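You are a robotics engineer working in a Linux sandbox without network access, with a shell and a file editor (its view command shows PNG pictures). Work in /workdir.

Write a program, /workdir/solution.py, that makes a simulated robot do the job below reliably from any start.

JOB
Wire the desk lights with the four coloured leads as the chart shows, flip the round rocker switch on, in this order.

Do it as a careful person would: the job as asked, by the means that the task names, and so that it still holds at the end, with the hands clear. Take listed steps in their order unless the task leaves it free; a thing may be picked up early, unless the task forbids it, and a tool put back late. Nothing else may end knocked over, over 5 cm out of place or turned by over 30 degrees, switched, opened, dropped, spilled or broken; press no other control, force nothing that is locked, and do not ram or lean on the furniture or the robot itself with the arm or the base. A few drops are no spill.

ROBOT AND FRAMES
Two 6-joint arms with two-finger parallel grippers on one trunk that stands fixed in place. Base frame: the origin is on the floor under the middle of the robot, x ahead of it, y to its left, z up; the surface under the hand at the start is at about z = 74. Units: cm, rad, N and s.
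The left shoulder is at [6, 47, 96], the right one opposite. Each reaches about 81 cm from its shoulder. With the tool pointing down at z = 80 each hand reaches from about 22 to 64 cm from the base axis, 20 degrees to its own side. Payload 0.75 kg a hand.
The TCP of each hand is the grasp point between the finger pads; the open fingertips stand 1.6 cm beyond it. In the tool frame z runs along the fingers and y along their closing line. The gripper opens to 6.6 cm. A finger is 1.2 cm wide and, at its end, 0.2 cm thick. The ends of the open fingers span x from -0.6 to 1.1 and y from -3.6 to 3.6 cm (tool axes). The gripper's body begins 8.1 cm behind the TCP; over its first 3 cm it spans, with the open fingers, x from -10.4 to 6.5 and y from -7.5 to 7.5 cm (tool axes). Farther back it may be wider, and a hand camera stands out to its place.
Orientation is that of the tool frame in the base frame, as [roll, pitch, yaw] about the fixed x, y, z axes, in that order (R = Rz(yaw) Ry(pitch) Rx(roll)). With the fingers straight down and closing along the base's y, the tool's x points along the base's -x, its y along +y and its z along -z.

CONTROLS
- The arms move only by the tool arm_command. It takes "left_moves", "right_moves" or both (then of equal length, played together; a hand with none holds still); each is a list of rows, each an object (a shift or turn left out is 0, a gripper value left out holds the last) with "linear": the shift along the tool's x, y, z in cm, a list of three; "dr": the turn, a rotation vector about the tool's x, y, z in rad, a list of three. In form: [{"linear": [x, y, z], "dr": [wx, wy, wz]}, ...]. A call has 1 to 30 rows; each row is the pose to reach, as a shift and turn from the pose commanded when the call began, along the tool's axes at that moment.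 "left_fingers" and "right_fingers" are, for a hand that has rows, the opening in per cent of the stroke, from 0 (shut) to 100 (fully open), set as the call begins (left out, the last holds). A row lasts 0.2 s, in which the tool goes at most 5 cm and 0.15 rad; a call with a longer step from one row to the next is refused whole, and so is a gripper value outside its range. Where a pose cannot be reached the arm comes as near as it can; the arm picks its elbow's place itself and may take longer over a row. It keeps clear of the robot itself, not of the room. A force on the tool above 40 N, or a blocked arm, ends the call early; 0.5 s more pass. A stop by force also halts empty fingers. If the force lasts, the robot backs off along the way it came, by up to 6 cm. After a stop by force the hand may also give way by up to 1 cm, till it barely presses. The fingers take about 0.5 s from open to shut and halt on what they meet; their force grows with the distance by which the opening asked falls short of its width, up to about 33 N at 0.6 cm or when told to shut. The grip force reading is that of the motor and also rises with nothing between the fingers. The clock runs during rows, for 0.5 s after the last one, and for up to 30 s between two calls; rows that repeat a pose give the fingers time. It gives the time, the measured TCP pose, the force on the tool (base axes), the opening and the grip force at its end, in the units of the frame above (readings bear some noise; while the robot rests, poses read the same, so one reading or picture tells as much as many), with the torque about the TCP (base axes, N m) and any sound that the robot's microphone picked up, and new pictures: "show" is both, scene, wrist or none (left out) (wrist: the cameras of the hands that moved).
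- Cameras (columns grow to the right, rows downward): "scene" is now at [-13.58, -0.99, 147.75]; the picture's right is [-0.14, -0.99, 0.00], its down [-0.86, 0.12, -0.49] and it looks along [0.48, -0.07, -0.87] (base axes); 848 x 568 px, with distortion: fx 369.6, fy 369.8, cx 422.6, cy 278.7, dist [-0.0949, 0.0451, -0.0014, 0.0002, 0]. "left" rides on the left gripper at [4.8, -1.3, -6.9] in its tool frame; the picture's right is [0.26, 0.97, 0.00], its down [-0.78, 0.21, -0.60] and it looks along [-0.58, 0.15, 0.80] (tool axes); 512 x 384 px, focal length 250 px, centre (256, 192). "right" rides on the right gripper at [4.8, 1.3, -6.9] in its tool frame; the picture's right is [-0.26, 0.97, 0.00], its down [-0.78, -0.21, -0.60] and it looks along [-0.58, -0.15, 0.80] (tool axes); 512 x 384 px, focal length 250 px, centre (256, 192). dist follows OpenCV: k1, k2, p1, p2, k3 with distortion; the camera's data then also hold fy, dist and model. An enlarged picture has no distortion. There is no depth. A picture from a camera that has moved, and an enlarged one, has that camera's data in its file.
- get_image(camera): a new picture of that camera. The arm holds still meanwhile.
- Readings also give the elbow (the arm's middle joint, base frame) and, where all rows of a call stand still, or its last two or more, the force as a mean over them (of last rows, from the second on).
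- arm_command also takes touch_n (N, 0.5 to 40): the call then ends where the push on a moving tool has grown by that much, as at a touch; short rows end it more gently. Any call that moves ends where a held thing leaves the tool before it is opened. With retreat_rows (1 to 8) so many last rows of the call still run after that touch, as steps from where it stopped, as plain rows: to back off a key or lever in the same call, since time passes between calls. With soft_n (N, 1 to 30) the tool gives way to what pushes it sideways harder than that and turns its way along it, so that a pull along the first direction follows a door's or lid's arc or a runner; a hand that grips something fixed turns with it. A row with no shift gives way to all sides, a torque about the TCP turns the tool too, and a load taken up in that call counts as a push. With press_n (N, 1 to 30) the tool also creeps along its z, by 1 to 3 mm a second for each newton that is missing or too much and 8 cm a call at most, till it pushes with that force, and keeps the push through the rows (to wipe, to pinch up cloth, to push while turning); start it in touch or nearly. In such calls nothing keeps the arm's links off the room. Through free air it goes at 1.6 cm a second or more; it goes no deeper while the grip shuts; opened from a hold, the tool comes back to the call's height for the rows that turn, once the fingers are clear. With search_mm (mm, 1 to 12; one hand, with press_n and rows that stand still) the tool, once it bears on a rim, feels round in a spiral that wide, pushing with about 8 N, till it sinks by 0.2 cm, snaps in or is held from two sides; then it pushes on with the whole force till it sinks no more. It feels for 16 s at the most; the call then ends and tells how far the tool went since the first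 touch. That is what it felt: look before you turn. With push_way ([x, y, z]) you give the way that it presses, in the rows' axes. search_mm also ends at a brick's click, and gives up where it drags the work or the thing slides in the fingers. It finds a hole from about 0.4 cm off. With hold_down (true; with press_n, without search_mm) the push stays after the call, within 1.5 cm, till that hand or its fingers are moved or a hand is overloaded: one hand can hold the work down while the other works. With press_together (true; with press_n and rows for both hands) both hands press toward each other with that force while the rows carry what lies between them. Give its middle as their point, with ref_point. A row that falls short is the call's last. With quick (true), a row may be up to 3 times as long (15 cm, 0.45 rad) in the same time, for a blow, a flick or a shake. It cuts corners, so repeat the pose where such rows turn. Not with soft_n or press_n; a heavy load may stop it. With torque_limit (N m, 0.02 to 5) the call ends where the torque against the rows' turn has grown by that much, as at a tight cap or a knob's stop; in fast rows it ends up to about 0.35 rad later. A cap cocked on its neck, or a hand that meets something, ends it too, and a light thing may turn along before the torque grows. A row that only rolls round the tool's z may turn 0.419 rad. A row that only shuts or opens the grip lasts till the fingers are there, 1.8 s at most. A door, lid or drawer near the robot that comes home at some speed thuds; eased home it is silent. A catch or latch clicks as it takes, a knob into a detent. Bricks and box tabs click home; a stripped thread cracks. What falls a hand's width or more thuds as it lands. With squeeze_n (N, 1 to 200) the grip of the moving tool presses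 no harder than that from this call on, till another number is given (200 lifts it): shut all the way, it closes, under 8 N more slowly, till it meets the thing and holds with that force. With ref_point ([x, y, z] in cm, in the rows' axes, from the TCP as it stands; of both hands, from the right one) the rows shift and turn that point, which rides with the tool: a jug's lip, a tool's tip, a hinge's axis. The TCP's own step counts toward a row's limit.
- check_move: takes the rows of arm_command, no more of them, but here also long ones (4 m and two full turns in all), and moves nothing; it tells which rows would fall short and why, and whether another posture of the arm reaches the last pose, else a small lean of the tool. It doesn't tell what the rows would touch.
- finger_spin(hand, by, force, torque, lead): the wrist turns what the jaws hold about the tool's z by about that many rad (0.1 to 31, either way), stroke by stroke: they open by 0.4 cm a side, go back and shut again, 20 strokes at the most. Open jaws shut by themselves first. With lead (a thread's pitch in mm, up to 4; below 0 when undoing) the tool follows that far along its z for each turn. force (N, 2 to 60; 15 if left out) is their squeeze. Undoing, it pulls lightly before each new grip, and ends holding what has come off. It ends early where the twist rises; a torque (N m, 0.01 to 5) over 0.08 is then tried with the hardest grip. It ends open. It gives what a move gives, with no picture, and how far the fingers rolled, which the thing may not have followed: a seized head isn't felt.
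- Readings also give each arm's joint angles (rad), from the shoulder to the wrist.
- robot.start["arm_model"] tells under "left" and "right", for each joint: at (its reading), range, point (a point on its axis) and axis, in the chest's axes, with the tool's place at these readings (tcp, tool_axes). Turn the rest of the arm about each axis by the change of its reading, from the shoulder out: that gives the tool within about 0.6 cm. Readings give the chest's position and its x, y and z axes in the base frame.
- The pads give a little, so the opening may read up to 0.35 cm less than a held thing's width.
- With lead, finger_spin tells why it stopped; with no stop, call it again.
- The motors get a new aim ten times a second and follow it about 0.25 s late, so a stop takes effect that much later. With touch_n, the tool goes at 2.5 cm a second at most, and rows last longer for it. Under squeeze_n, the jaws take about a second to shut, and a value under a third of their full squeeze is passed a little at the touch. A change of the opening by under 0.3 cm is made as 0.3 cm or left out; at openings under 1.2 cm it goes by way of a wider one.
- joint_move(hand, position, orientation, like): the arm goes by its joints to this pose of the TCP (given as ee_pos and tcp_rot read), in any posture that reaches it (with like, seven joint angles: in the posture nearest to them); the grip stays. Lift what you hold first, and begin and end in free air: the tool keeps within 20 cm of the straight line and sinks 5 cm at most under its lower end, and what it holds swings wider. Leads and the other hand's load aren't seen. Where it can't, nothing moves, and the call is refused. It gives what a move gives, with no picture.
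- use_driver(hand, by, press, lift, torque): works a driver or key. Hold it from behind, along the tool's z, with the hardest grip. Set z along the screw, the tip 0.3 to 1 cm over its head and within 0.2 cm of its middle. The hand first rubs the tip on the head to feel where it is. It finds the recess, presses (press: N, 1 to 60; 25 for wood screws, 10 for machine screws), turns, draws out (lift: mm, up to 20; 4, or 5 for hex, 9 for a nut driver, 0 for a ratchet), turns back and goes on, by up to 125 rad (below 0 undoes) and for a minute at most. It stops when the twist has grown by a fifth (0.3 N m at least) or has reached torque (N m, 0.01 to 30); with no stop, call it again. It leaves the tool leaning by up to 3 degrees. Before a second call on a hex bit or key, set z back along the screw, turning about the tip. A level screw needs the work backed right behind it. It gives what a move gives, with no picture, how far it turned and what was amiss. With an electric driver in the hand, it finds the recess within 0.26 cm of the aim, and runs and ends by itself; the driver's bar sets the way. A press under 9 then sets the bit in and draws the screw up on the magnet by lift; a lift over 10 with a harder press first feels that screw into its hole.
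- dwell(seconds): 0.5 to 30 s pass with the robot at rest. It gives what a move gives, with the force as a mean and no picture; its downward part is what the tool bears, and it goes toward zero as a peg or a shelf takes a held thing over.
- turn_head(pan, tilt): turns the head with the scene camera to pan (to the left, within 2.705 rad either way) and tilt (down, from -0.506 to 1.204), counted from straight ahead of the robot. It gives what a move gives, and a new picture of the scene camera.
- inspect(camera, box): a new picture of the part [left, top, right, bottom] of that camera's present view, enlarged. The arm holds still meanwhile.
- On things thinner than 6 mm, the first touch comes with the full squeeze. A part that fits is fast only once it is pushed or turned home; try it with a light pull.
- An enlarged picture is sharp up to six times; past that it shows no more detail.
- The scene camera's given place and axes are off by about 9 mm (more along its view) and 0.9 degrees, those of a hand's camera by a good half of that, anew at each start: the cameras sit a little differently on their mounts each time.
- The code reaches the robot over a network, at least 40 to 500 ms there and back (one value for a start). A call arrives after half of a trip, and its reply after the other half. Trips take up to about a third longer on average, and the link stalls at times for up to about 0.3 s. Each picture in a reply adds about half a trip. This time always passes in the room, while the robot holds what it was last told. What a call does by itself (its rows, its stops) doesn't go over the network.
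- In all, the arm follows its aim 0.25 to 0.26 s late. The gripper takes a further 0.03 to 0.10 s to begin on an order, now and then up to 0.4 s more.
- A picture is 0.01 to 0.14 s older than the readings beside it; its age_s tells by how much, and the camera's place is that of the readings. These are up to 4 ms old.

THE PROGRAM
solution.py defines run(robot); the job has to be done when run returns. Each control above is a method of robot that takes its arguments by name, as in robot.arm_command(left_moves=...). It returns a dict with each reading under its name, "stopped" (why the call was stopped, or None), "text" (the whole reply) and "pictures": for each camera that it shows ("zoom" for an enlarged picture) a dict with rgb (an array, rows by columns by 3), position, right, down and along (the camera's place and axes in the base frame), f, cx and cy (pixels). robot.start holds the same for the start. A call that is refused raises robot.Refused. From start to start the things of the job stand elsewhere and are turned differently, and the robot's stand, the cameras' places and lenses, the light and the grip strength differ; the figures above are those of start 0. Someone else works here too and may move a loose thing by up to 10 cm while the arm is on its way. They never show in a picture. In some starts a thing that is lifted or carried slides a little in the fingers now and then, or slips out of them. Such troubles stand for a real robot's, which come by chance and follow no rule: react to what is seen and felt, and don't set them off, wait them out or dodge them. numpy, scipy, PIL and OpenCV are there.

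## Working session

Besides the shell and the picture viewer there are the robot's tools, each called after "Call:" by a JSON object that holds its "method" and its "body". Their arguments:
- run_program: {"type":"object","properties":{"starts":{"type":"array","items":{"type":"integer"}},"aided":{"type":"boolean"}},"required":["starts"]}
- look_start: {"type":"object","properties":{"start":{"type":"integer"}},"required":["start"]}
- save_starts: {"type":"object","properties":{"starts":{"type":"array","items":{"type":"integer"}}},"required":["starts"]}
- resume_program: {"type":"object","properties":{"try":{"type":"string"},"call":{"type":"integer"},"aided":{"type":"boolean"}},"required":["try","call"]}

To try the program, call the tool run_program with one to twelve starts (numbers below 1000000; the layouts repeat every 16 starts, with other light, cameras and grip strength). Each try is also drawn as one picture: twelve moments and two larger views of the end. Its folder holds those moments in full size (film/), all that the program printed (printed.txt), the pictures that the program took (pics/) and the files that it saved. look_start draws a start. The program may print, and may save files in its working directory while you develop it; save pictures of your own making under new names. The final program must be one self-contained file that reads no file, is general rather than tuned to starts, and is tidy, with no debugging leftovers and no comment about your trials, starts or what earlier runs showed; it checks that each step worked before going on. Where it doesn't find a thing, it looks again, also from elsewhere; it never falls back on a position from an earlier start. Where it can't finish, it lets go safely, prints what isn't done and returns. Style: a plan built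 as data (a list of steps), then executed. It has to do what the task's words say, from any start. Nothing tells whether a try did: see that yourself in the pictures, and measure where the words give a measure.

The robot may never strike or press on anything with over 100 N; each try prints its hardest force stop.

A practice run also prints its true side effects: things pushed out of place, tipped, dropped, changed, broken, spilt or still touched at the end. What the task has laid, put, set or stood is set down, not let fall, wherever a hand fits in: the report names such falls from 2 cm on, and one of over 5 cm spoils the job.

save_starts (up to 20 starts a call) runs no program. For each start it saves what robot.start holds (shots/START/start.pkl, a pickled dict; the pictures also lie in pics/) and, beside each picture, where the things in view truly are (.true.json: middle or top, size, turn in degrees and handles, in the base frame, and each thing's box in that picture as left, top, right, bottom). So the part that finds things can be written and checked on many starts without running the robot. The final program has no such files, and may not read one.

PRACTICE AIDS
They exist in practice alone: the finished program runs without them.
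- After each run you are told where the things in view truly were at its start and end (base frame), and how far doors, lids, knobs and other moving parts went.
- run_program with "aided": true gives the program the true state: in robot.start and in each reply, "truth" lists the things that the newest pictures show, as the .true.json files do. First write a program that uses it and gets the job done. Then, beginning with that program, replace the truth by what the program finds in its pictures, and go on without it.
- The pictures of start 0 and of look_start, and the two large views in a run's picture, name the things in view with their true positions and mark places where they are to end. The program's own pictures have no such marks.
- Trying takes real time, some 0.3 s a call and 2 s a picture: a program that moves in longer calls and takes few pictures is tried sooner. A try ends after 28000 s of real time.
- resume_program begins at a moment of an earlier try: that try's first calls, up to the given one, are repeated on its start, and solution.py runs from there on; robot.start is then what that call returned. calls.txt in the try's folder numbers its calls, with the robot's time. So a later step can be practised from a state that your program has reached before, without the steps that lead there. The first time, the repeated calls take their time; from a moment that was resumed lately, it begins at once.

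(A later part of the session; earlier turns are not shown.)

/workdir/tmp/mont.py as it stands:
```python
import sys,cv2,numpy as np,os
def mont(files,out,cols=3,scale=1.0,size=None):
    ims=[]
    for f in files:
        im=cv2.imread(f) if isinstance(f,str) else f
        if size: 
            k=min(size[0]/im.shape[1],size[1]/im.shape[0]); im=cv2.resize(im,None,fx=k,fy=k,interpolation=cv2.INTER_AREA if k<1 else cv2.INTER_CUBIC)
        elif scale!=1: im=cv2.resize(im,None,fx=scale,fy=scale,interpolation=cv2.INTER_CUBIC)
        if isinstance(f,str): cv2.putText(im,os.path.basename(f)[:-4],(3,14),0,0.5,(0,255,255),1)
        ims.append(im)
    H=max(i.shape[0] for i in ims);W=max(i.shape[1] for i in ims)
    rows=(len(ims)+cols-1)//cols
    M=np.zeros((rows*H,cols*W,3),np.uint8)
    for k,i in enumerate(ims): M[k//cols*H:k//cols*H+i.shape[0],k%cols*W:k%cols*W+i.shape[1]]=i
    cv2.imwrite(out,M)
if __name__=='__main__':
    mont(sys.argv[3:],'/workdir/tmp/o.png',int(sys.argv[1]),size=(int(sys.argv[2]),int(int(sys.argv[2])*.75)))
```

View /workdir/tmp/o.png

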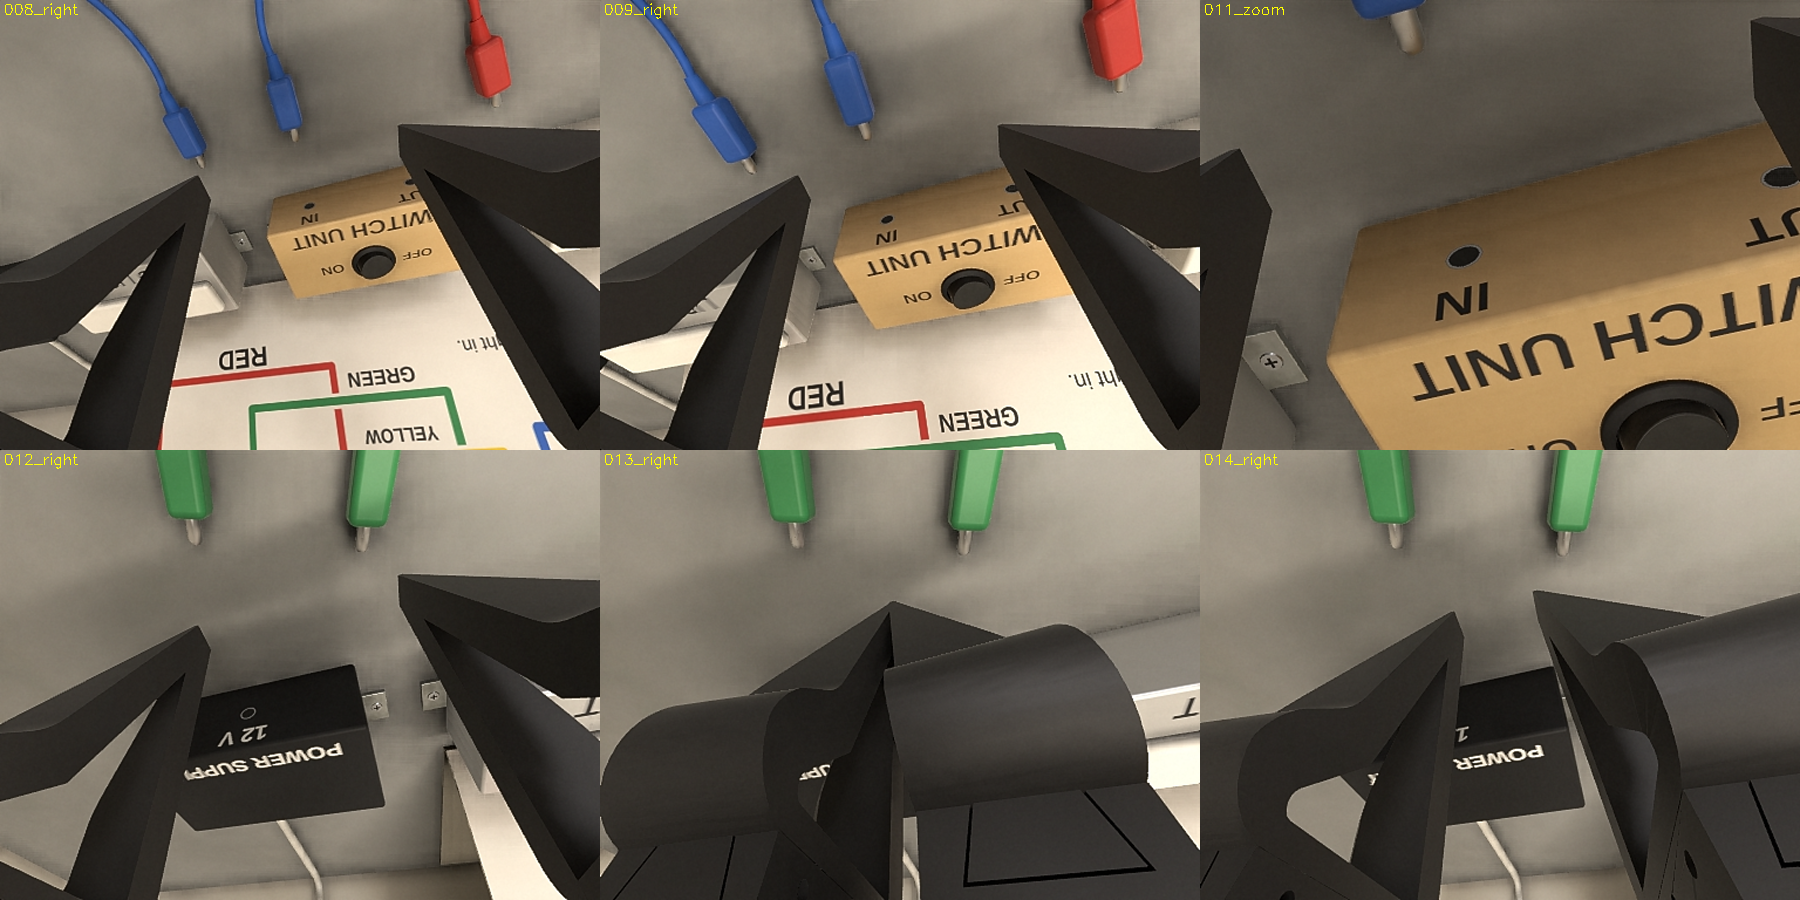

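```bash
cd /workdir; cat > tmp/kin.py <<'E'
import pickle,numpy as np
from scipy.spatial.transform import Rotation as Rot
np.set_printoptions(precision=3,suppress=True,linewidth=200)
d=pickle.load(open('shots/0/start.pkl','rb'))
def fk(m,q):
    R=np.eye(3);t=np.zeros(3)
    for i in range(7):
        a=np.array(m['axis'][i]);p=np.array(m['point'][i])
        Ri=Rot.from_rotvec(a*(q[i]-m['at'][i])).as_matrix()
        t=t+R@(p-Ri@p);R=R@Ri
    return R,t
for s in (0,1,5):
  d=pickle.load(open(f'shots/{s}/start.pkl','rb'))
  for h in('left','right'):
    m=d['arm_model'][h]
    print(h)
    for i in range(7):
        q=np.zeros(7); q[i:]=m['at'][i:]
        R,t=fk(m,q); print(i,R@m['point'][i]+t,R@m['axis'][i])
    R,t=fk(m,np.zeros(7)); print(R@m['tcp']+t); print(R@np.array(m['tool_axes']).T)
    p=d['pictures'][h]; T=Rot.from_euler('xyz',d[h+'_tcp_rot']).as_matrix()
    print('cam',T.T@(p['position']-d[h+'_ee_pos']),T.T@p['right'],T.T@p['down'],T.T@p['along'],p['f'])
  print({k:v for k,v in d['pictures']['scene'].items() if k!='rgb'})
E
python3 tmp/kin.py
```

```text
left
0 [ 6.   47.   -4.81] [ 0.  0. -1.]
1 [ 6. 47.  0.] [-0.  1.  0.]
2 [ 6. 47.  0.] [0. 0. 0.]
3 [11.954 47.002 29.998] [-0.  1.  0.]
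4 [11.951 46.998 50.001] [ 0.  0. -1.]
5 [11.949 47.001 60.   ] [-0.  1.  0.]
6 [11.952 47.003 70.471] [-0.  0. -1.]
[11.944 46.997 79.972]
[[ 1.     0.001 -0.001]
 [-0.001  1.    -0.   ]
 [ 0.001  0.     1.   ]]
cam [ 4.785 -1.233 -7.001] [0.256 0.967 0.002] [-0.776  0.207 -0.596] [-0.576  0.152  0.803] 250.0
right
0 [  6.  -47.   -4.8] [0. 0. 1.]
1 [  6. -47.   0.] [-0.  1.  0.]
2 [  6. -47.   0.] [0. 0. 0.]
3 [ 11.96  -46.995  29.997] [-0.  1.  0.]
4 [ 11.959 -46.999  49.998] [-0. -0.  1.]
5 [ 11.958 -47.001  59.999] [ 0.  1. -0.]
6 [ 11.96 -47.    70.47] [-0.  0.  1.]
[ 11.951 -46.995  79.972]
[[ 1.    -0.001 -0.001]
 [ 0.001  1.     0.   ]
 [ 0.001 -0.     1.   ]]
cam [ 4.882  1.233 -6.949] [-0.255  0.967  0.002] [-0.777 -0.204 -0.596] [-0.576 -0.154  0.803] 250.0
{'position': array([-13.58,  -0.99, 147.75]), 'right': array([-0.139, -0.99 ,  0.   ]), 'down': array([-0.865,  0.121, -0.487]), 'along': array([ 0.483, -0.068, -0.873]), 'f': 369.6, 'cx': 422.6, 'cy': 278.7, 'fy': 369.8, 'dist': array([-0.095,  0.045, -0.001,  0.   ,  0.   ]), 'model': 'radial', 'age_s': 0.101}
left
0 [ 6.  47.  -4.8] [ 0.  0. -1.]
1 [ 6. 47.  0.] [0. 1. 0.]
2 [ 6. 47.  0.] [0. 0. 0.]
3 [11.958 47.005 29.997] [0. 1. 0.]
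4 [11.955 46.997 49.993] [-0.  0. -1.]
5 [11.963 47.001 59.998] [0. 1. 0.]
6 [11.967 47.001 70.469] [-0.  0. -1.]
[11.96  46.994 79.97 ]
[[ 1.     0.001 -0.001]
 [-0.001  1.    -0.   ]
 [ 0.001  0.     1.   ]]
cam [ 4.823 -1.253 -6.996] [ 0.257  0.966 -0.001] [-0.776  0.206 -0.597] [-0.576  0.154  0.803] 250.0
right
0 [  6.   -47.    -4.81] [0. 0. 1.]
1 [  6. -47.   0.] [-0.  1.  0.]
2 [  6. -47.   0.] [0. 0. 0.]
3 [ 11.955 -47.001  30.001] [-0.  1.  0.]
4 [ 11.954 -46.997  50.006] [0. 0. 1.]
5 [ 11.958 -46.995  60.001] [0. 1. 0.]
6 [ 11.953 -47.     70.473] [0. 0. 1.]
[ 11.949 -47.002  79.974]
[[ 1.    -0.001 -0.001]
 [ 0.001  1.     0.   ]
 [ 0.001 -0.     1.   ]]
cam [ 4.765  1.134 -6.936] [-0.255  0.967  0.   ] [-0.776 -0.204 -0.597] [-0.577 -0.153  0.802] 250.0
{'position': array([-13.07,  -0.34, 148.18]), 'right': array([-0.046, -0.999,  0.   ]), 'down': array([-0.842,  0.039, -0.538]), 'along': array([ 0.537, -0.025, -0.843]), 'f': 352.8, 'cx': 422.6, 'cy': 278.7, 'fy': 353.1, 'dist': array([-0.095,  0.045, -0.001,  0.   ,  0.   ]), 'model': 'radial', 'age_s': 0.123}
left
0 [ 6.  47.  -4.8] [ 0.  0. -1.]
1 [ 6. 47.  0.] [0. 1. 0.]
2 [ 6. 47.  0.] [0. 0. 0.]
3 [11.956 46.997 29.996] [0. 1. 0.]
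4 [11.95  47.004 49.999] [ 0.  0. -1.]
5 [11.953 46.997 59.998] [-0.  1. -0.]
6 [11.952 47.001 70.47 ] [ 0.  0. -1.]
[11.948 46.996 79.971]
[[ 1.     0.001 -0.001]
 [-0.001  1.    -0.   ]
 [ 0.001  0.     1.   ]]
cam [ 4.742 -1.226 -6.973] [ 0.257  0.966 -0.001] [-0.776  0.205 -0.597] [-0.577  0.154  0.802] 250.0
right
0 [  6.  -47.   -4.8] [0. 0. 1.]
1 [  6. -47.   0.] [-0.  1.  0.]
2 [  6. -47.   0.] [0. 0. 0.]
3 [ 11.959 -46.999  30.005] [-0.  1.  0.]
4 [ 11.966 -47.004  50.001] [-0. -0.  1.]
5 [ 11.964 -47.006  60.   ] [0. 1. 0.]
6 [ 11.965 -46.998  70.471] [-0. -0.  1.]
[ 11.951 -47.002  79.971]
[[ 1.    -0.001 -0.001]
 [ 0.001  1.    -0.   ]
 [ 0.001  0.     1.   ]]
cam [ 4.863  1.304 -6.956] [-0.255  0.967  0.   ] [-0.777 -0.205 -0.595] [-0.575 -0.152  0.804] 250.0
{'position': array([-11.82,  -0.99, 149.85]), 'right': array([-0.111, -0.994,  0.   ]), 'down': array([-0.715,  0.08 , -0.695]), 'along': array([ 0.691, -0.077, -0.719]), 'f': 374.4, 'cx': 422.6, 'cy': 278.7, 'fy': 374.7, 'dist': array([-0.095,  0.045, -0.001,  0.   ,  0.   ]), 'model': 'radial', 'age_s': 0.106}
```

```bash
cd /workdir; cat > tmp/base.py <<'E'
import numpy as np, cv2, pickle, os, math
from scipy.spatial.transform import Rotation as Rot
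np.set_printoptions(precision=2,suppress=True,linewidth=200)
DOWN=np.diag([-1.,1,-1])
rad=np.radians
def Rx(a): return Rot.from_euler('x',a).as_matrix()
def Ry(a): return Rot.from_euler('y',a).as_matrix()
def Rz(a): return Rot.from_euler('z',a).as_matrix()
def ori(yaw=0,pitch=0,roll=0):
    return Rz(rad(yaw))@Rx(rad(roll))@Ry(-rad(pitch))@DOWN
def ik(h,p,R):
    sg=-1 if h=='left' else 1
    w=np.array(p)-19.97*R[:,2]-np.array([6,-47*sg,96])
    psi=math.atan2(w[1],w[0]); r=math.hypot(w[0],w[1]); z=w[2]
    a=math.hypot(5.955,30);b=30;d=math.hypot(r,z)
    if d>a+b-1e-3: return None
    off=math.atan2(5.955,30)
    u=math.atan2(r,z)-math.acos((a*a+d*d-b*b)/(2*a*d))
    bend=math.pi-math.acos((a*a+b*b-d*d)/(2*a*b))
    q2=u-off;q4=bend+off
    M=(Rz(psi)@Ry(q2+q4)).T@R
    q5,q6,q7=Rot.from_matrix(M).as_euler('ZYZ')
    return np.array([sg*psi,q2,0,q4,sg*q5,q6,sg*q7]),r
def ok(h,p,R):
    s=ik(h,p,R)
    return s is not None and s[0][1]<1.17 and s[0][5]<2.1 and s[0][5]>0.25 and abs(s[0][6])<2.9 and s[1]>18
class A:
    def __init__(s,robot):
        s.r=robot; s.last=robot.start; s.log=[]
        s.cmd={h:s.pose(h) for h in('left','right')}
    def pose(s,h):
        return np.array(s.last[h+'_ee_pos'],float),Rot.from_euler('xyz',s.last[h+'_tcp_rot']).as_matrix()
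    def move(s,h,p,R=None,step=3.0,hold=0,**kw):
        p0,R0=s.cmd[h]
        if R is None:R=R0
        p=np.array(p,float)
        d=R0.T@(p-p0); w=Rot.from_matrix(R0.T@R).as_rotvec()
        n=int(max(1,np.ceil(np.linalg.norm(d)/step),np.ceil(np.linalg.norm(w)/0.12)))
        rows=[{'linear':list(map(float,d*(i+1)/n)),'dr':list(map(float,w*(i+1)/n))} for i in range(n)]
        rows+= [rows[-1]]*hold
        if 'fingers' in kw: kw[h+'_fingers']=kw.pop('fingers')
        s.last=s.r.arm_command(**{h+'_moves':rows},**kw)
        s.cmd[h]=(p,R)
        q,Q=s.pose(h)
        print(h,'cmd',p,'err',q-p,'rot',np.degrees(Rot.from_matrix(Q@R.T).as_rotvec()),'F',s.last[h+'_force'],'w',s.last[h+'_grip_width'],s.last['stopped'],'t',s.last['time_s'],[l for l in s.last['text'].split('\n') if ':' not in l[:22]])
        s.log.append(dict(hand=h,cmd=(p,R),reply=dict(s.last)))
        return s.last
    def save(s):
        pickle.dump(s.log,open('log.pkl','wb'))
E
cat tmp/base.py > solution.py; cat >> solution.py <<'E'
def run(robot):
    a=A(robot)
    rng=np.random.default_rng(1)
    a.move('left',[30,45,100],ori())
    a.move('right',[30,-42,100],ori())
    r=robot.turn_head(pan=0,tilt=0.85); a.log.append(dict(hand='scene',reply=dict(r)))
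    for x in (230,340,450):
        r=robot.inspect(camera='scene',box=[x,245,x+141,340]); a.log.append(dict(hand='scene',reply=dict(r)))
    for h,sg in(('right',-1),('left',1)):
        for y in (30,22,14,7,0,-5):
            k=0
            while k<5:
                p=[rng.uniform(33,42),sg*y+rng.uniform(-2,2),rng.uniform(80,90)]
                R=ori(rng.uniform(-25,25),rng.uniform(0,35),sg*-rng.uniform(0,15))
                if not ok(h,p,R): continue
                k+=1
                a.move(h,p,R,show='wrist')
        a.move(h,[30,sg*42,100],ori())
    a.save()
E
python3 - <<'E'
exec(open('/workdir/tmp/base.py').read())
print(ik('right',[43.91,0.45,81.59],Rot.from_euler('xyz',[3.119,0.014,3.14]).as_matrix()))
print(ik('left',[34.04, 24.33, 109.67],Rot.from_euler('xyz',[3.131, -0.011, 3.14]).as_matrix()))
print(ori(0,30,0),ori(0,0,20))
E
```

```text
(array([0.9 , 1.22, 0.  , 0.32, 0.  , 1.57, 0.9 ]), 60.207437634685974)
(array([ 0.68,  0.02,  0.  ,  1.42, -0.  ,  1.71,  0.68]), 36.36164762967717)
[[-0.87  0.    0.5 ]
 [ 0.    1.    0.  ]
 [-0.5   0.   -0.87]] [[-1.    0.    0.  ]
 [ 0.    0.94  0.34]
 [ 0.    0.34 -0.94]]
```

Call:
{"method": "run_program", "body": {"starts": [0,9], "aided": true}}

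```text
start 0: the program ran to its end; ended at 112 s after 68 calls; force stops 0; side effects: none; picture: runs/004_start0/film.png
truly, at the start (base frame, cm): blue lead middle [29.4, -4.5, 74.3]; blue plug middle [41.8, -1.4, 74.7], turned -92.0 degrees; blue plug middle [41.8, -7.9, 74.7], turned -91.0 degrees; red lead middle [30.3, 8.9, 74.3]; red plug middle [41.3, 15.6, 74.7], turned -73.0 degrees; red plug middle [43.1, 9.4, 74.7], turned -73.0 degrees; green lead middle [27.5, -23.7, 74.3]; green plug middle [40.2, -24.6, 74.7], turned -108.0 degrees; green plug middle [38.2, -30.7, 74.7], turned -108.0 degrees; yellow lead middle [29.9, 36.5, 74.3]; yellow plug middle [41.9, 32.4, 74.7], turned -123.0 degrees; yellow plug middle [38.4, 27.0, 74.7], turned -123.0 degrees; round rocker switch middle [51.8, 1.5, 79.0], turned to -10.0 degrees (shut -10.0, open 10.0); wiring chart middle [65.2, -1.4, 87.3], turned -91.0 degrees
truly, at the end (base frame, cm): blue lead middle [29.4, -4.5, 74.3]; blue plug middle [41.8, -1.4, 74.7], turned -92.0 degrees; blue plug middle [41.8, -7.9, 74.7], turned -91.0 degrees; red lead middle [30.3, 8.9, 74.3]; red plug middle [41.3, 15.6, 74.7], turned -73.0 degrees; red plug middle [43.1, 9.4, 74.7], turned -73.0 degrees; green lead middle [27.5, -23.7, 74.3]; green plug middle [40.2, -24.6, 74.7], turned -108.0 degrees; green plug middle [38.2, -30.7, 74.7], turned -108.0 degrees; yellow lead middle [29.9, 36.5, 74.3]; yellow plug middle [41.9, 32.4, 74.7], turned -123.0 degrees; yellow plug middle [38.4, 27.0, 74.7], turned -123.0 degrees; round rocker switch middle [51.8, 1.5, 79.0], turned to -10.0 degrees (shut -10.0, open 10.0); hinge tub middle [59.5, 60.0, 77.4], turned -90.0 degrees; try square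 middle [67.6, 43.6, 74.7], turned -85.0 degrees
truly, parts that move: round rocker switch turns from -10 (shut) to 10 (open) degrees: -10 at the start, -10 to -10 on the way, -10 at the end
  0.07] rot [ 0.05 -0.34  0.12] F [-3.3, 4.2, -0.3] w 6.6 None t 88.4 ["left joints allow a turn about the tool's z of: [3.142, -2.793]"]
left cmd [38.81  8.79 83.49] err [ 0.05  0.29 -0.76] rot [0.83 0.48 0.16] F [-1.3, 0.2, -1.5] w 6.6 None t 90.3 ["left joints allow a turn about the tool's z of: [4.014, -1.92]"]
left cmd [35.49  7.2  85.57] err [ 0.11  0.07 -0.87] rot [0.87 0.85 0.21] F [3.5, -4.3, -1.0] w 6.6 None t 91.7 ["left joints allow a turn about the tool's z of: [4.189, -1.92]"]
left cmd [41.7  -0.17 88.37] err [-0.06  0.33 -0.07] rot [ 0.41 -0.21  0.1 ] F [-3.6, 5.0, -0.8] w 6.6 None t 93.2 ["left joints allow a turn about the tool's z of: [3.491, -2.443]"]
left cmd [38.58 -1.   83.99] err [ 0.18  0.1  -0.03] rot [ 0.05 -0.07 -0.18] F [-2.8, 5.7, 1.0] w 6.6 None t 95.4 ["left joints allow a turn about the tool's z of: [4.712, -1.222]"]
left cmd [33.59 -1.79 82.11] err [ 0.24  0.33 -1.15] rot [1.31 0.11 0.59] F [2.8, -6.4, -4.2] w 6.6 None t 97.5 ["left joints allow a turn about the tool's z of: [4.363, -1.571]"]
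left cmd [36.29 -1.77 86.4 ] err [ 0.2   0.16 -0.02] rot [ 0.48 -0.4   0.16] F [-4.4, 6.6, -0.8] w 6.6 None t 99.3 ["left joints allow a turn about the tool's z of: [3.665, -2.443]"]
left cmd [35.45  0.31 88.05] err [ 0.05  0.08 -1.05] rot [ 1.42  0.45 -0.46] F [3.6, -6.1, 0.1] w 6.6 None t 100.6 ["left joints allow a turn about the tool's z of: [3.84, -2.269]"]
left cmd [34.77 -6.03 84.94] err [-0.06  0.09 -0.14] rot [ 0.56  0.13 -0.19] F [-3.6, 6.7, -0.3] w 6.6 None t 101.9 ["left joints allow a turn about the tool's z of: [4.189, -1.745]"]
left cmd [34.92 -3.89 82.78] err [0.29 0.14 0.03] rot [ 0.19 -0.32 -0.18] F [-3.2, 7.2, 0.6] w 6.6 None t 103.2 ["left joints allow a turn about the tool's z of: [4.538, -1.396]"]
left cmd [34.57 -5.06 83.76] err [ 0.26  0.21 -0.  ] rot [ 0.22 -0.24  0.24] F [-3.1, 6.8, 0.2] w 6.6 None t 104.6 ["left joints allow a turn about the tool's z of: [4.363, -1.571]"]
left cmd [40.5  -6.79 88.28] err [-0.12  0.13 -0.32] rot [ 0.34  0.13 -0.26] F [-3.8, 9.5, 0.3] w 6.6 None t 105.9 ["left joints allow a turn about the tool's z of: [4.538, -1.396]"]
left cmd [34.45 -5.23 84.39] err [-0.03  0.2  -1.42] rot [ 1.59 -0.03  0.16] F [4.3, -7.7, -1.5] w 6.6 None t 107.4 ["left joints allow a turn about the tool's z of: [4.363, -1.571]"]
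left cmd [ 30.  42. 100.] err [ 0.07 -0.48 -0.39] rot [-0.49 -0.    0.09] F [2.8, 0.0, -0.8] w 6.6 None t 111.5 ["left joints allow a turn about the tool's z of: [3.142, -2.793]"]

start 9: the program ran to its end; ended at 107 s after 68 calls; force stops 0; side effects: none; picture: runs/004_start9/film.png
truly, at the start (base frame, cm): blue lead middle [33.5, -8.5, 74.3]; blue plug middle [46.3, -7.8, 74.7], turned -101.0 degrees; blue plug middle [45.0, -14.1, 74.7], turned -101.0 degrees; red lead middle [36.3, 7.3, 74.3]; red plug middle [49.0, 9.0, 74.7], turned -97.0 degrees; red plug middle [48.2, 2.6, 74.7], turned -97.0 degrees; green lead middle [36.1, -24.9, 74.3]; green plug middle [48.8, -23.3, 74.7], turned -98.0 degrees; green plug middle [47.9, -29.7, 74.7], turned -98.0 degrees; yellow lead middle [30.3, 32.1, 74.3]; yellow plug middle [43.0, 34.0, 74.7], turned -96.0 degrees; yellow plug middle [42.3, 27.6, 74.7], turned -96.0 degrees; round rocker switch middle [56.8, 1.5, 79.0], turned to -10.0 degrees (shut -10.0, open 10.0); wiring chart middle [70.1, 6.5, 87.3], turned -90.0 degrees; try square middle [72.6, 43.6, 74.7], turned -85.0 degrees
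truly, at the end (base frame, cm): blue lead middle [33.5, -8.5, 74.3]; blue plug middle [46.3, -7.8, 74.7], turned -101.0 degrees; blue plug middle [45.0, -14.1, 74.7], turned -101.0 degrees; red lead middle [36.3, 7.3, 74.3]; red plug middle [49.0, 9.0, 74.7], turned -97.0 degrees; red plug middle [48.2, 2.6, 74.7], turned -97.0 degrees; green lead middle [36.1, -24.9, 74.3]; green plug middle [48.8, -23.3, 74.7], turned -98.0 degrees; green plug middle [47.9, -29.7, 74.7], turned -98.0 degrees; yellow lead middle [30.3, 32.1, 74.3]; yellow plug middle [43.0, 34.0, 74.7], turned -96.0 degrees; yellow plug middle [42.3, 27.6, 74.7], turned -96.0 degrees; round rocker switch middle [56.8, 1.5, 79.0], turned to -10.0 degrees (shut -10.0, open 10.0); hinge tub middle [64.5, 60.0, 77.4], turned -90.0 degrees
truly, parts that move: round rocker switch turns from -10 (shut) to 10 (open) degrees: -10 at the start, -10 to -10 on the way, -10 at the end
1 0.16 0.14] rot [ 0.29 -0.2   0.06] F [-2.4, 3.0, 0.4] w 6.6 None t 84.1 ["left joints allow a turn about the tool's z of: [3.142, -2.793]"]
left cmd [38.81  8.79 83.49] err [-0.07  0.34 -0.94] rot [0.97 0.63 0.16] F [0.2, 0.4, -1.8] w 6.6 None t 85.9 ["left joints allow a turn about the tool's z of: [4.014, -1.92]"]
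left cmd [35.49  7.2  85.57] err [-0.07  0.2  -0.91] rot [1.27 0.52 0.08] F [2.0, -5.3, -2.0] w 6.6 None t 87.2 ["left joints allow a turn about the tool's z of: [4.189, -1.92]"]
left cmd [41.7  -0.17 88.37] err [-0.15  0.2  -0.02] rot [ 0.51 -0.43  0.26] F [-3.6, 4.5, -0.2] w 6.6 None t 88.7 ["left joints allow a turn about the tool's z of: [3.491, -2.443]"]
left cmd [38.58 -1.   83.99] err [ 0.11  0.12 -0.01] rot [ 0.51 -0.17 -0.49] F [-2.7, 5.7, 0.5] w 6.6 None t 90.8 ["left joints allow a turn about the tool's z of: [4.712, -1.222]"]
left cmd [33.59 -1.79 82.11] err [ 0.17  0.45 -1.37] rot [1.22 0.14 0.64] F [2.8, -6.5, -2.9] w 6.6 None t 92.8 ["left joints allow a turn about the tool's z of: [4.363, -1.571]"]
left cmd [36.29 -1.77 86.4 ] err [ 0.12  0.29 -0.  ] rot [ 0.55 -0.67  0.34] F [-3.7, 6.8, -0.3] w 6.6 None t 94.6 ["left joints allow a turn about the tool's z of: [3.665, -2.443]"]
left cmd [35.45  0.31 88.05] err [-0.21  0.12 -1.38] rot [ 1.68  0.29 -0.41] F [3.7, -7.1, -0.9] w 6.6 None t 96.0 ["left joints allow a turn about the tool's z of: [3.84, -2.269]"]
left cmd [34.77 -6.03 84.94] err [-0.3   0.33 -0.07] rot [ 0.24 -0.07 -0.18] F [-1.6, 6.1, 0.3] w 6.6 None t 97.3 ["left joints allow a turn about the tool's z of: [4.189, -1.745]"]
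left cmd [34.92 -3.89 82.78] err [ 0.12  0.23 -0.03] rot [ 0.65 -0.31 -0.03] F [-2.6, 6.9, -0.7] w 6.6 None t 98.5 ["left joints allow a turn about the tool's z of: [4.538, -1.396]"]
left cmd [34.57 -5.06 83.76] err [ 0.21  0.21 -0.1 ] rot [ 0.4  -0.33  0.58] F [-3.6, 8.1, 0.7] w 6.6 None t 99.8 ["left joints allow a turn about the tool's z of: [4.363, -1.571]"]
left cmd [40.5  -6.79 88.28] err [-0.21  0.11 -0.18] rot [ 0.62  0.36 -0.45] F [-3.3, 9.3, 0.2] w 6.6 None t 101.0 ["left joints allow a turn about the tool's z of: [4.538, -1.396]"]
left cmd [34.45 -5.23 84.39] err [-0.11  0.31 -1.64] rot [1.87 0.01 0.06] F [3.7, -8.2, -1.5] w 6.6 None t 102.5 ["left joints allow a turn about the tool's z of: [4.363, -1.571]"]
left cmd [ 30.  42. 100.] err [ 0.11 -0.25 -0.37] rot [-0.32  0.4   0.15] F [1.6, 0.6, -1.4] w 6.6 None t 106.5 ["left joints allow a turn about the tool's z of: [3.142, -2.793]"]
```

```bash
cd /workdir; ls runs/004_start0 runs/004_start0/pics | head -30; cd runs/004_start0/pics; python3 /workdir/tmp/mont.py 4 450 $(ls *_right.png | sed -n '2~3p' | head -8) $(ls *_left.png | sed -n '2~3p' | head -8)
```

```text
runs/004_start0:
calls.txt
film
film.png
log.pkl
pics
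printed.txt
solution.py

runs/004_start0/pics:
000_left.json
000_left.png
000_right.json
000_right.png
000_scene.json
000_scene.png
004_scene.json
004_scene.png
005_zoom.json
005_zoom.png
006_zoom.json
006_zoom.png
007_zoom.json
007_zoom.png
008_right.json
008_right.png
009_right.json
009_right.png
011_right.json
011_right.png
```

View /workdir/tmp/o.png

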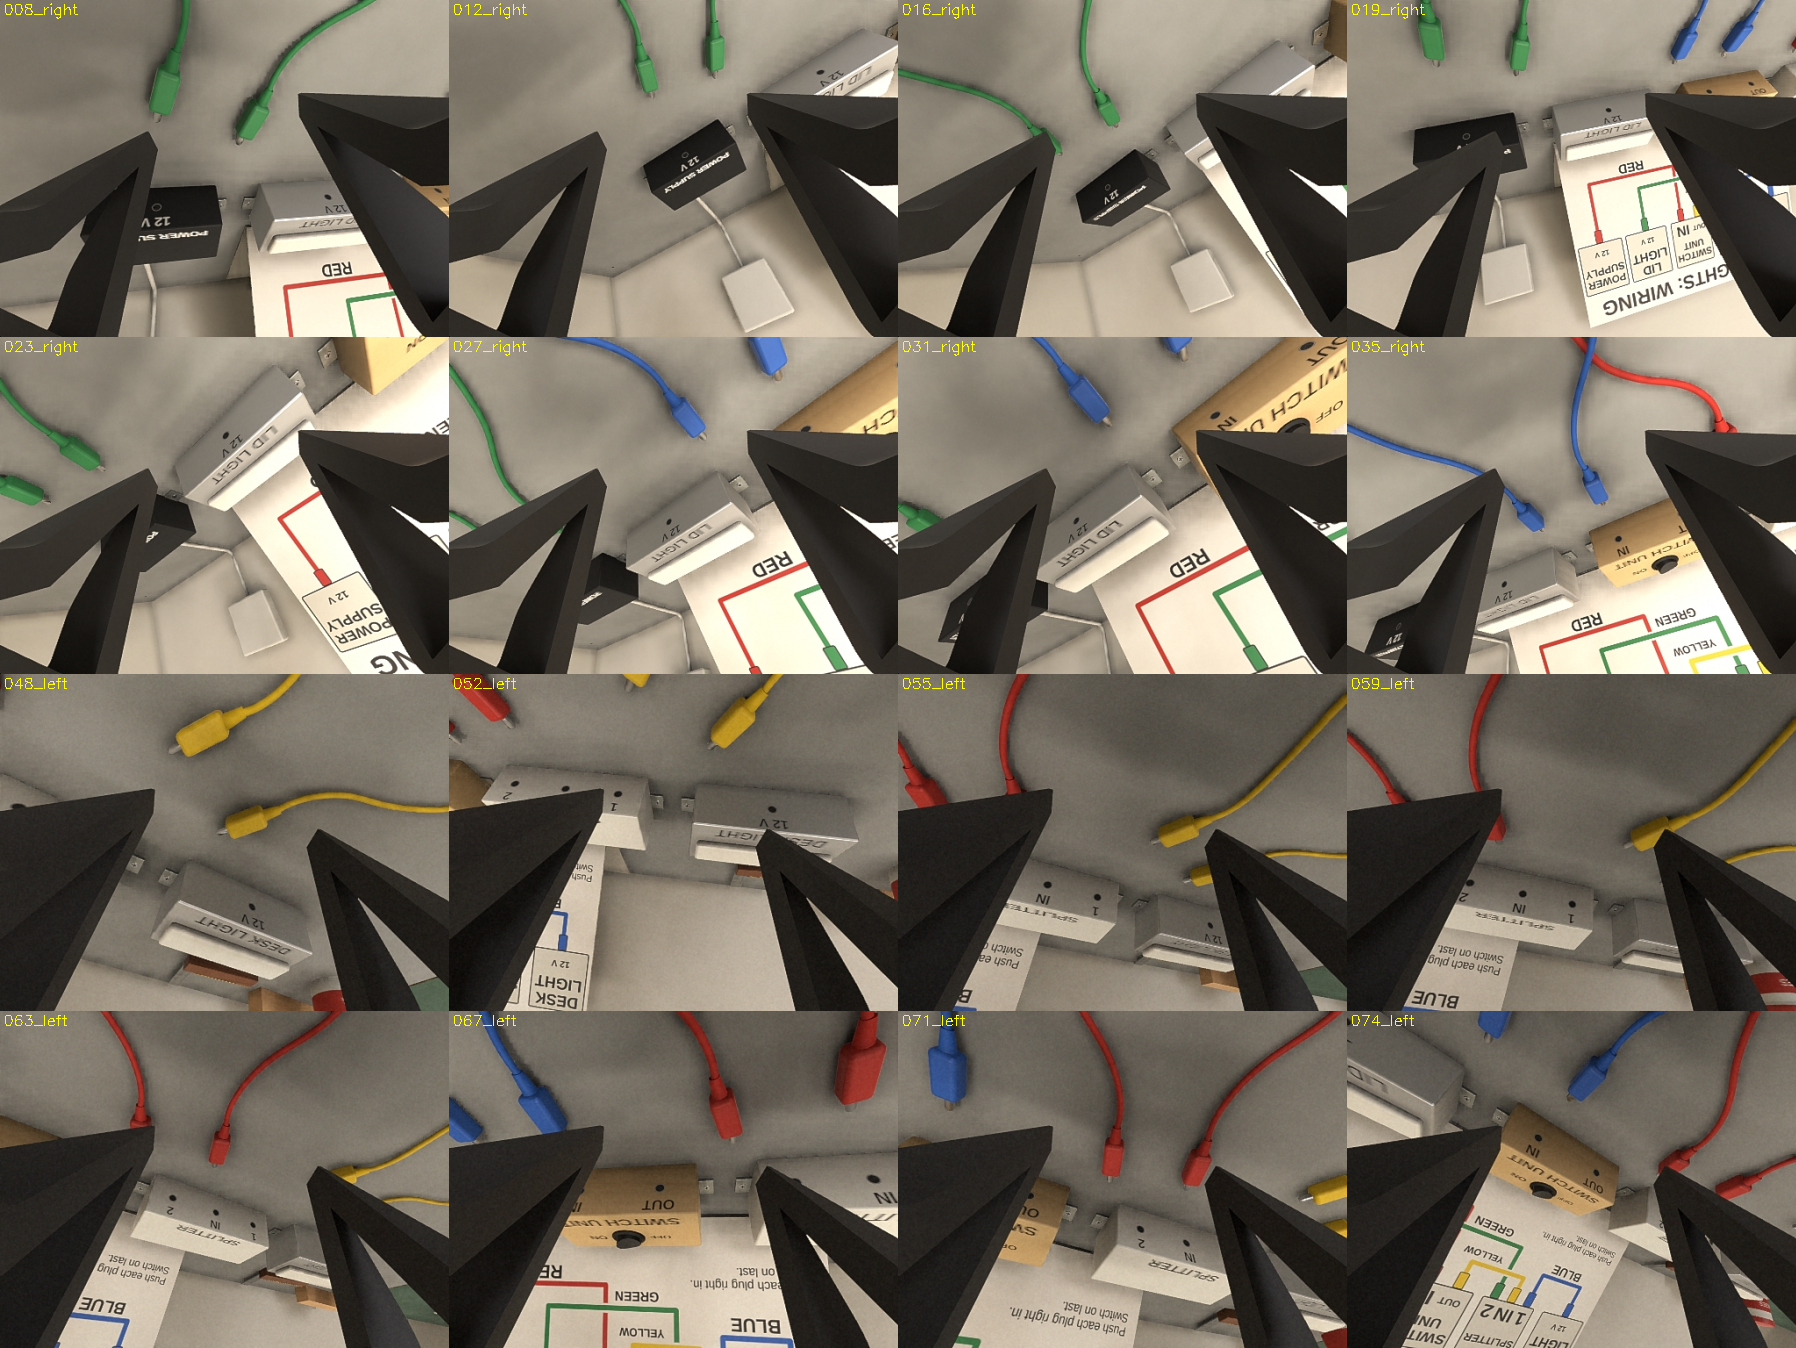

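```bash
cd /workdir; cd runs/004_start0/pics; python3 /workdir/tmp/mont.py 2 848 005_zoom.png 006_zoom.png 007_zoom.png ../../004_start9/pics/006_zoom.png; cat 005_zoom.json; echo; cat 004_scene.json
```

```text
{"position": [-12.03, -0.01, 149.44], "right": [-0.0016, -1.0, 0.0], "down": [-0.7504, 0.0012, -0.661], "along": [0.661, -0.0011, -0.7504], "f": 2145.7, "cx": 1148.2, "cy": 202.4, "age_s": 0.1}
{"position": [-12.03, -0.01, 149.44], "right": [-0.0017, -1.0, 0.0], "down": [-0.7504, 0.0013, -0.6609], "along": [0.6609, -0.0011, -0.7505], "f": 369.6, "cx": 422.6, "cy": 278.7, "fy": 369.8, "dist": [-0.0949, 0.0451, -0.0014, 0.0002, 0], "model": "radial", "age_s": 0.102}
```

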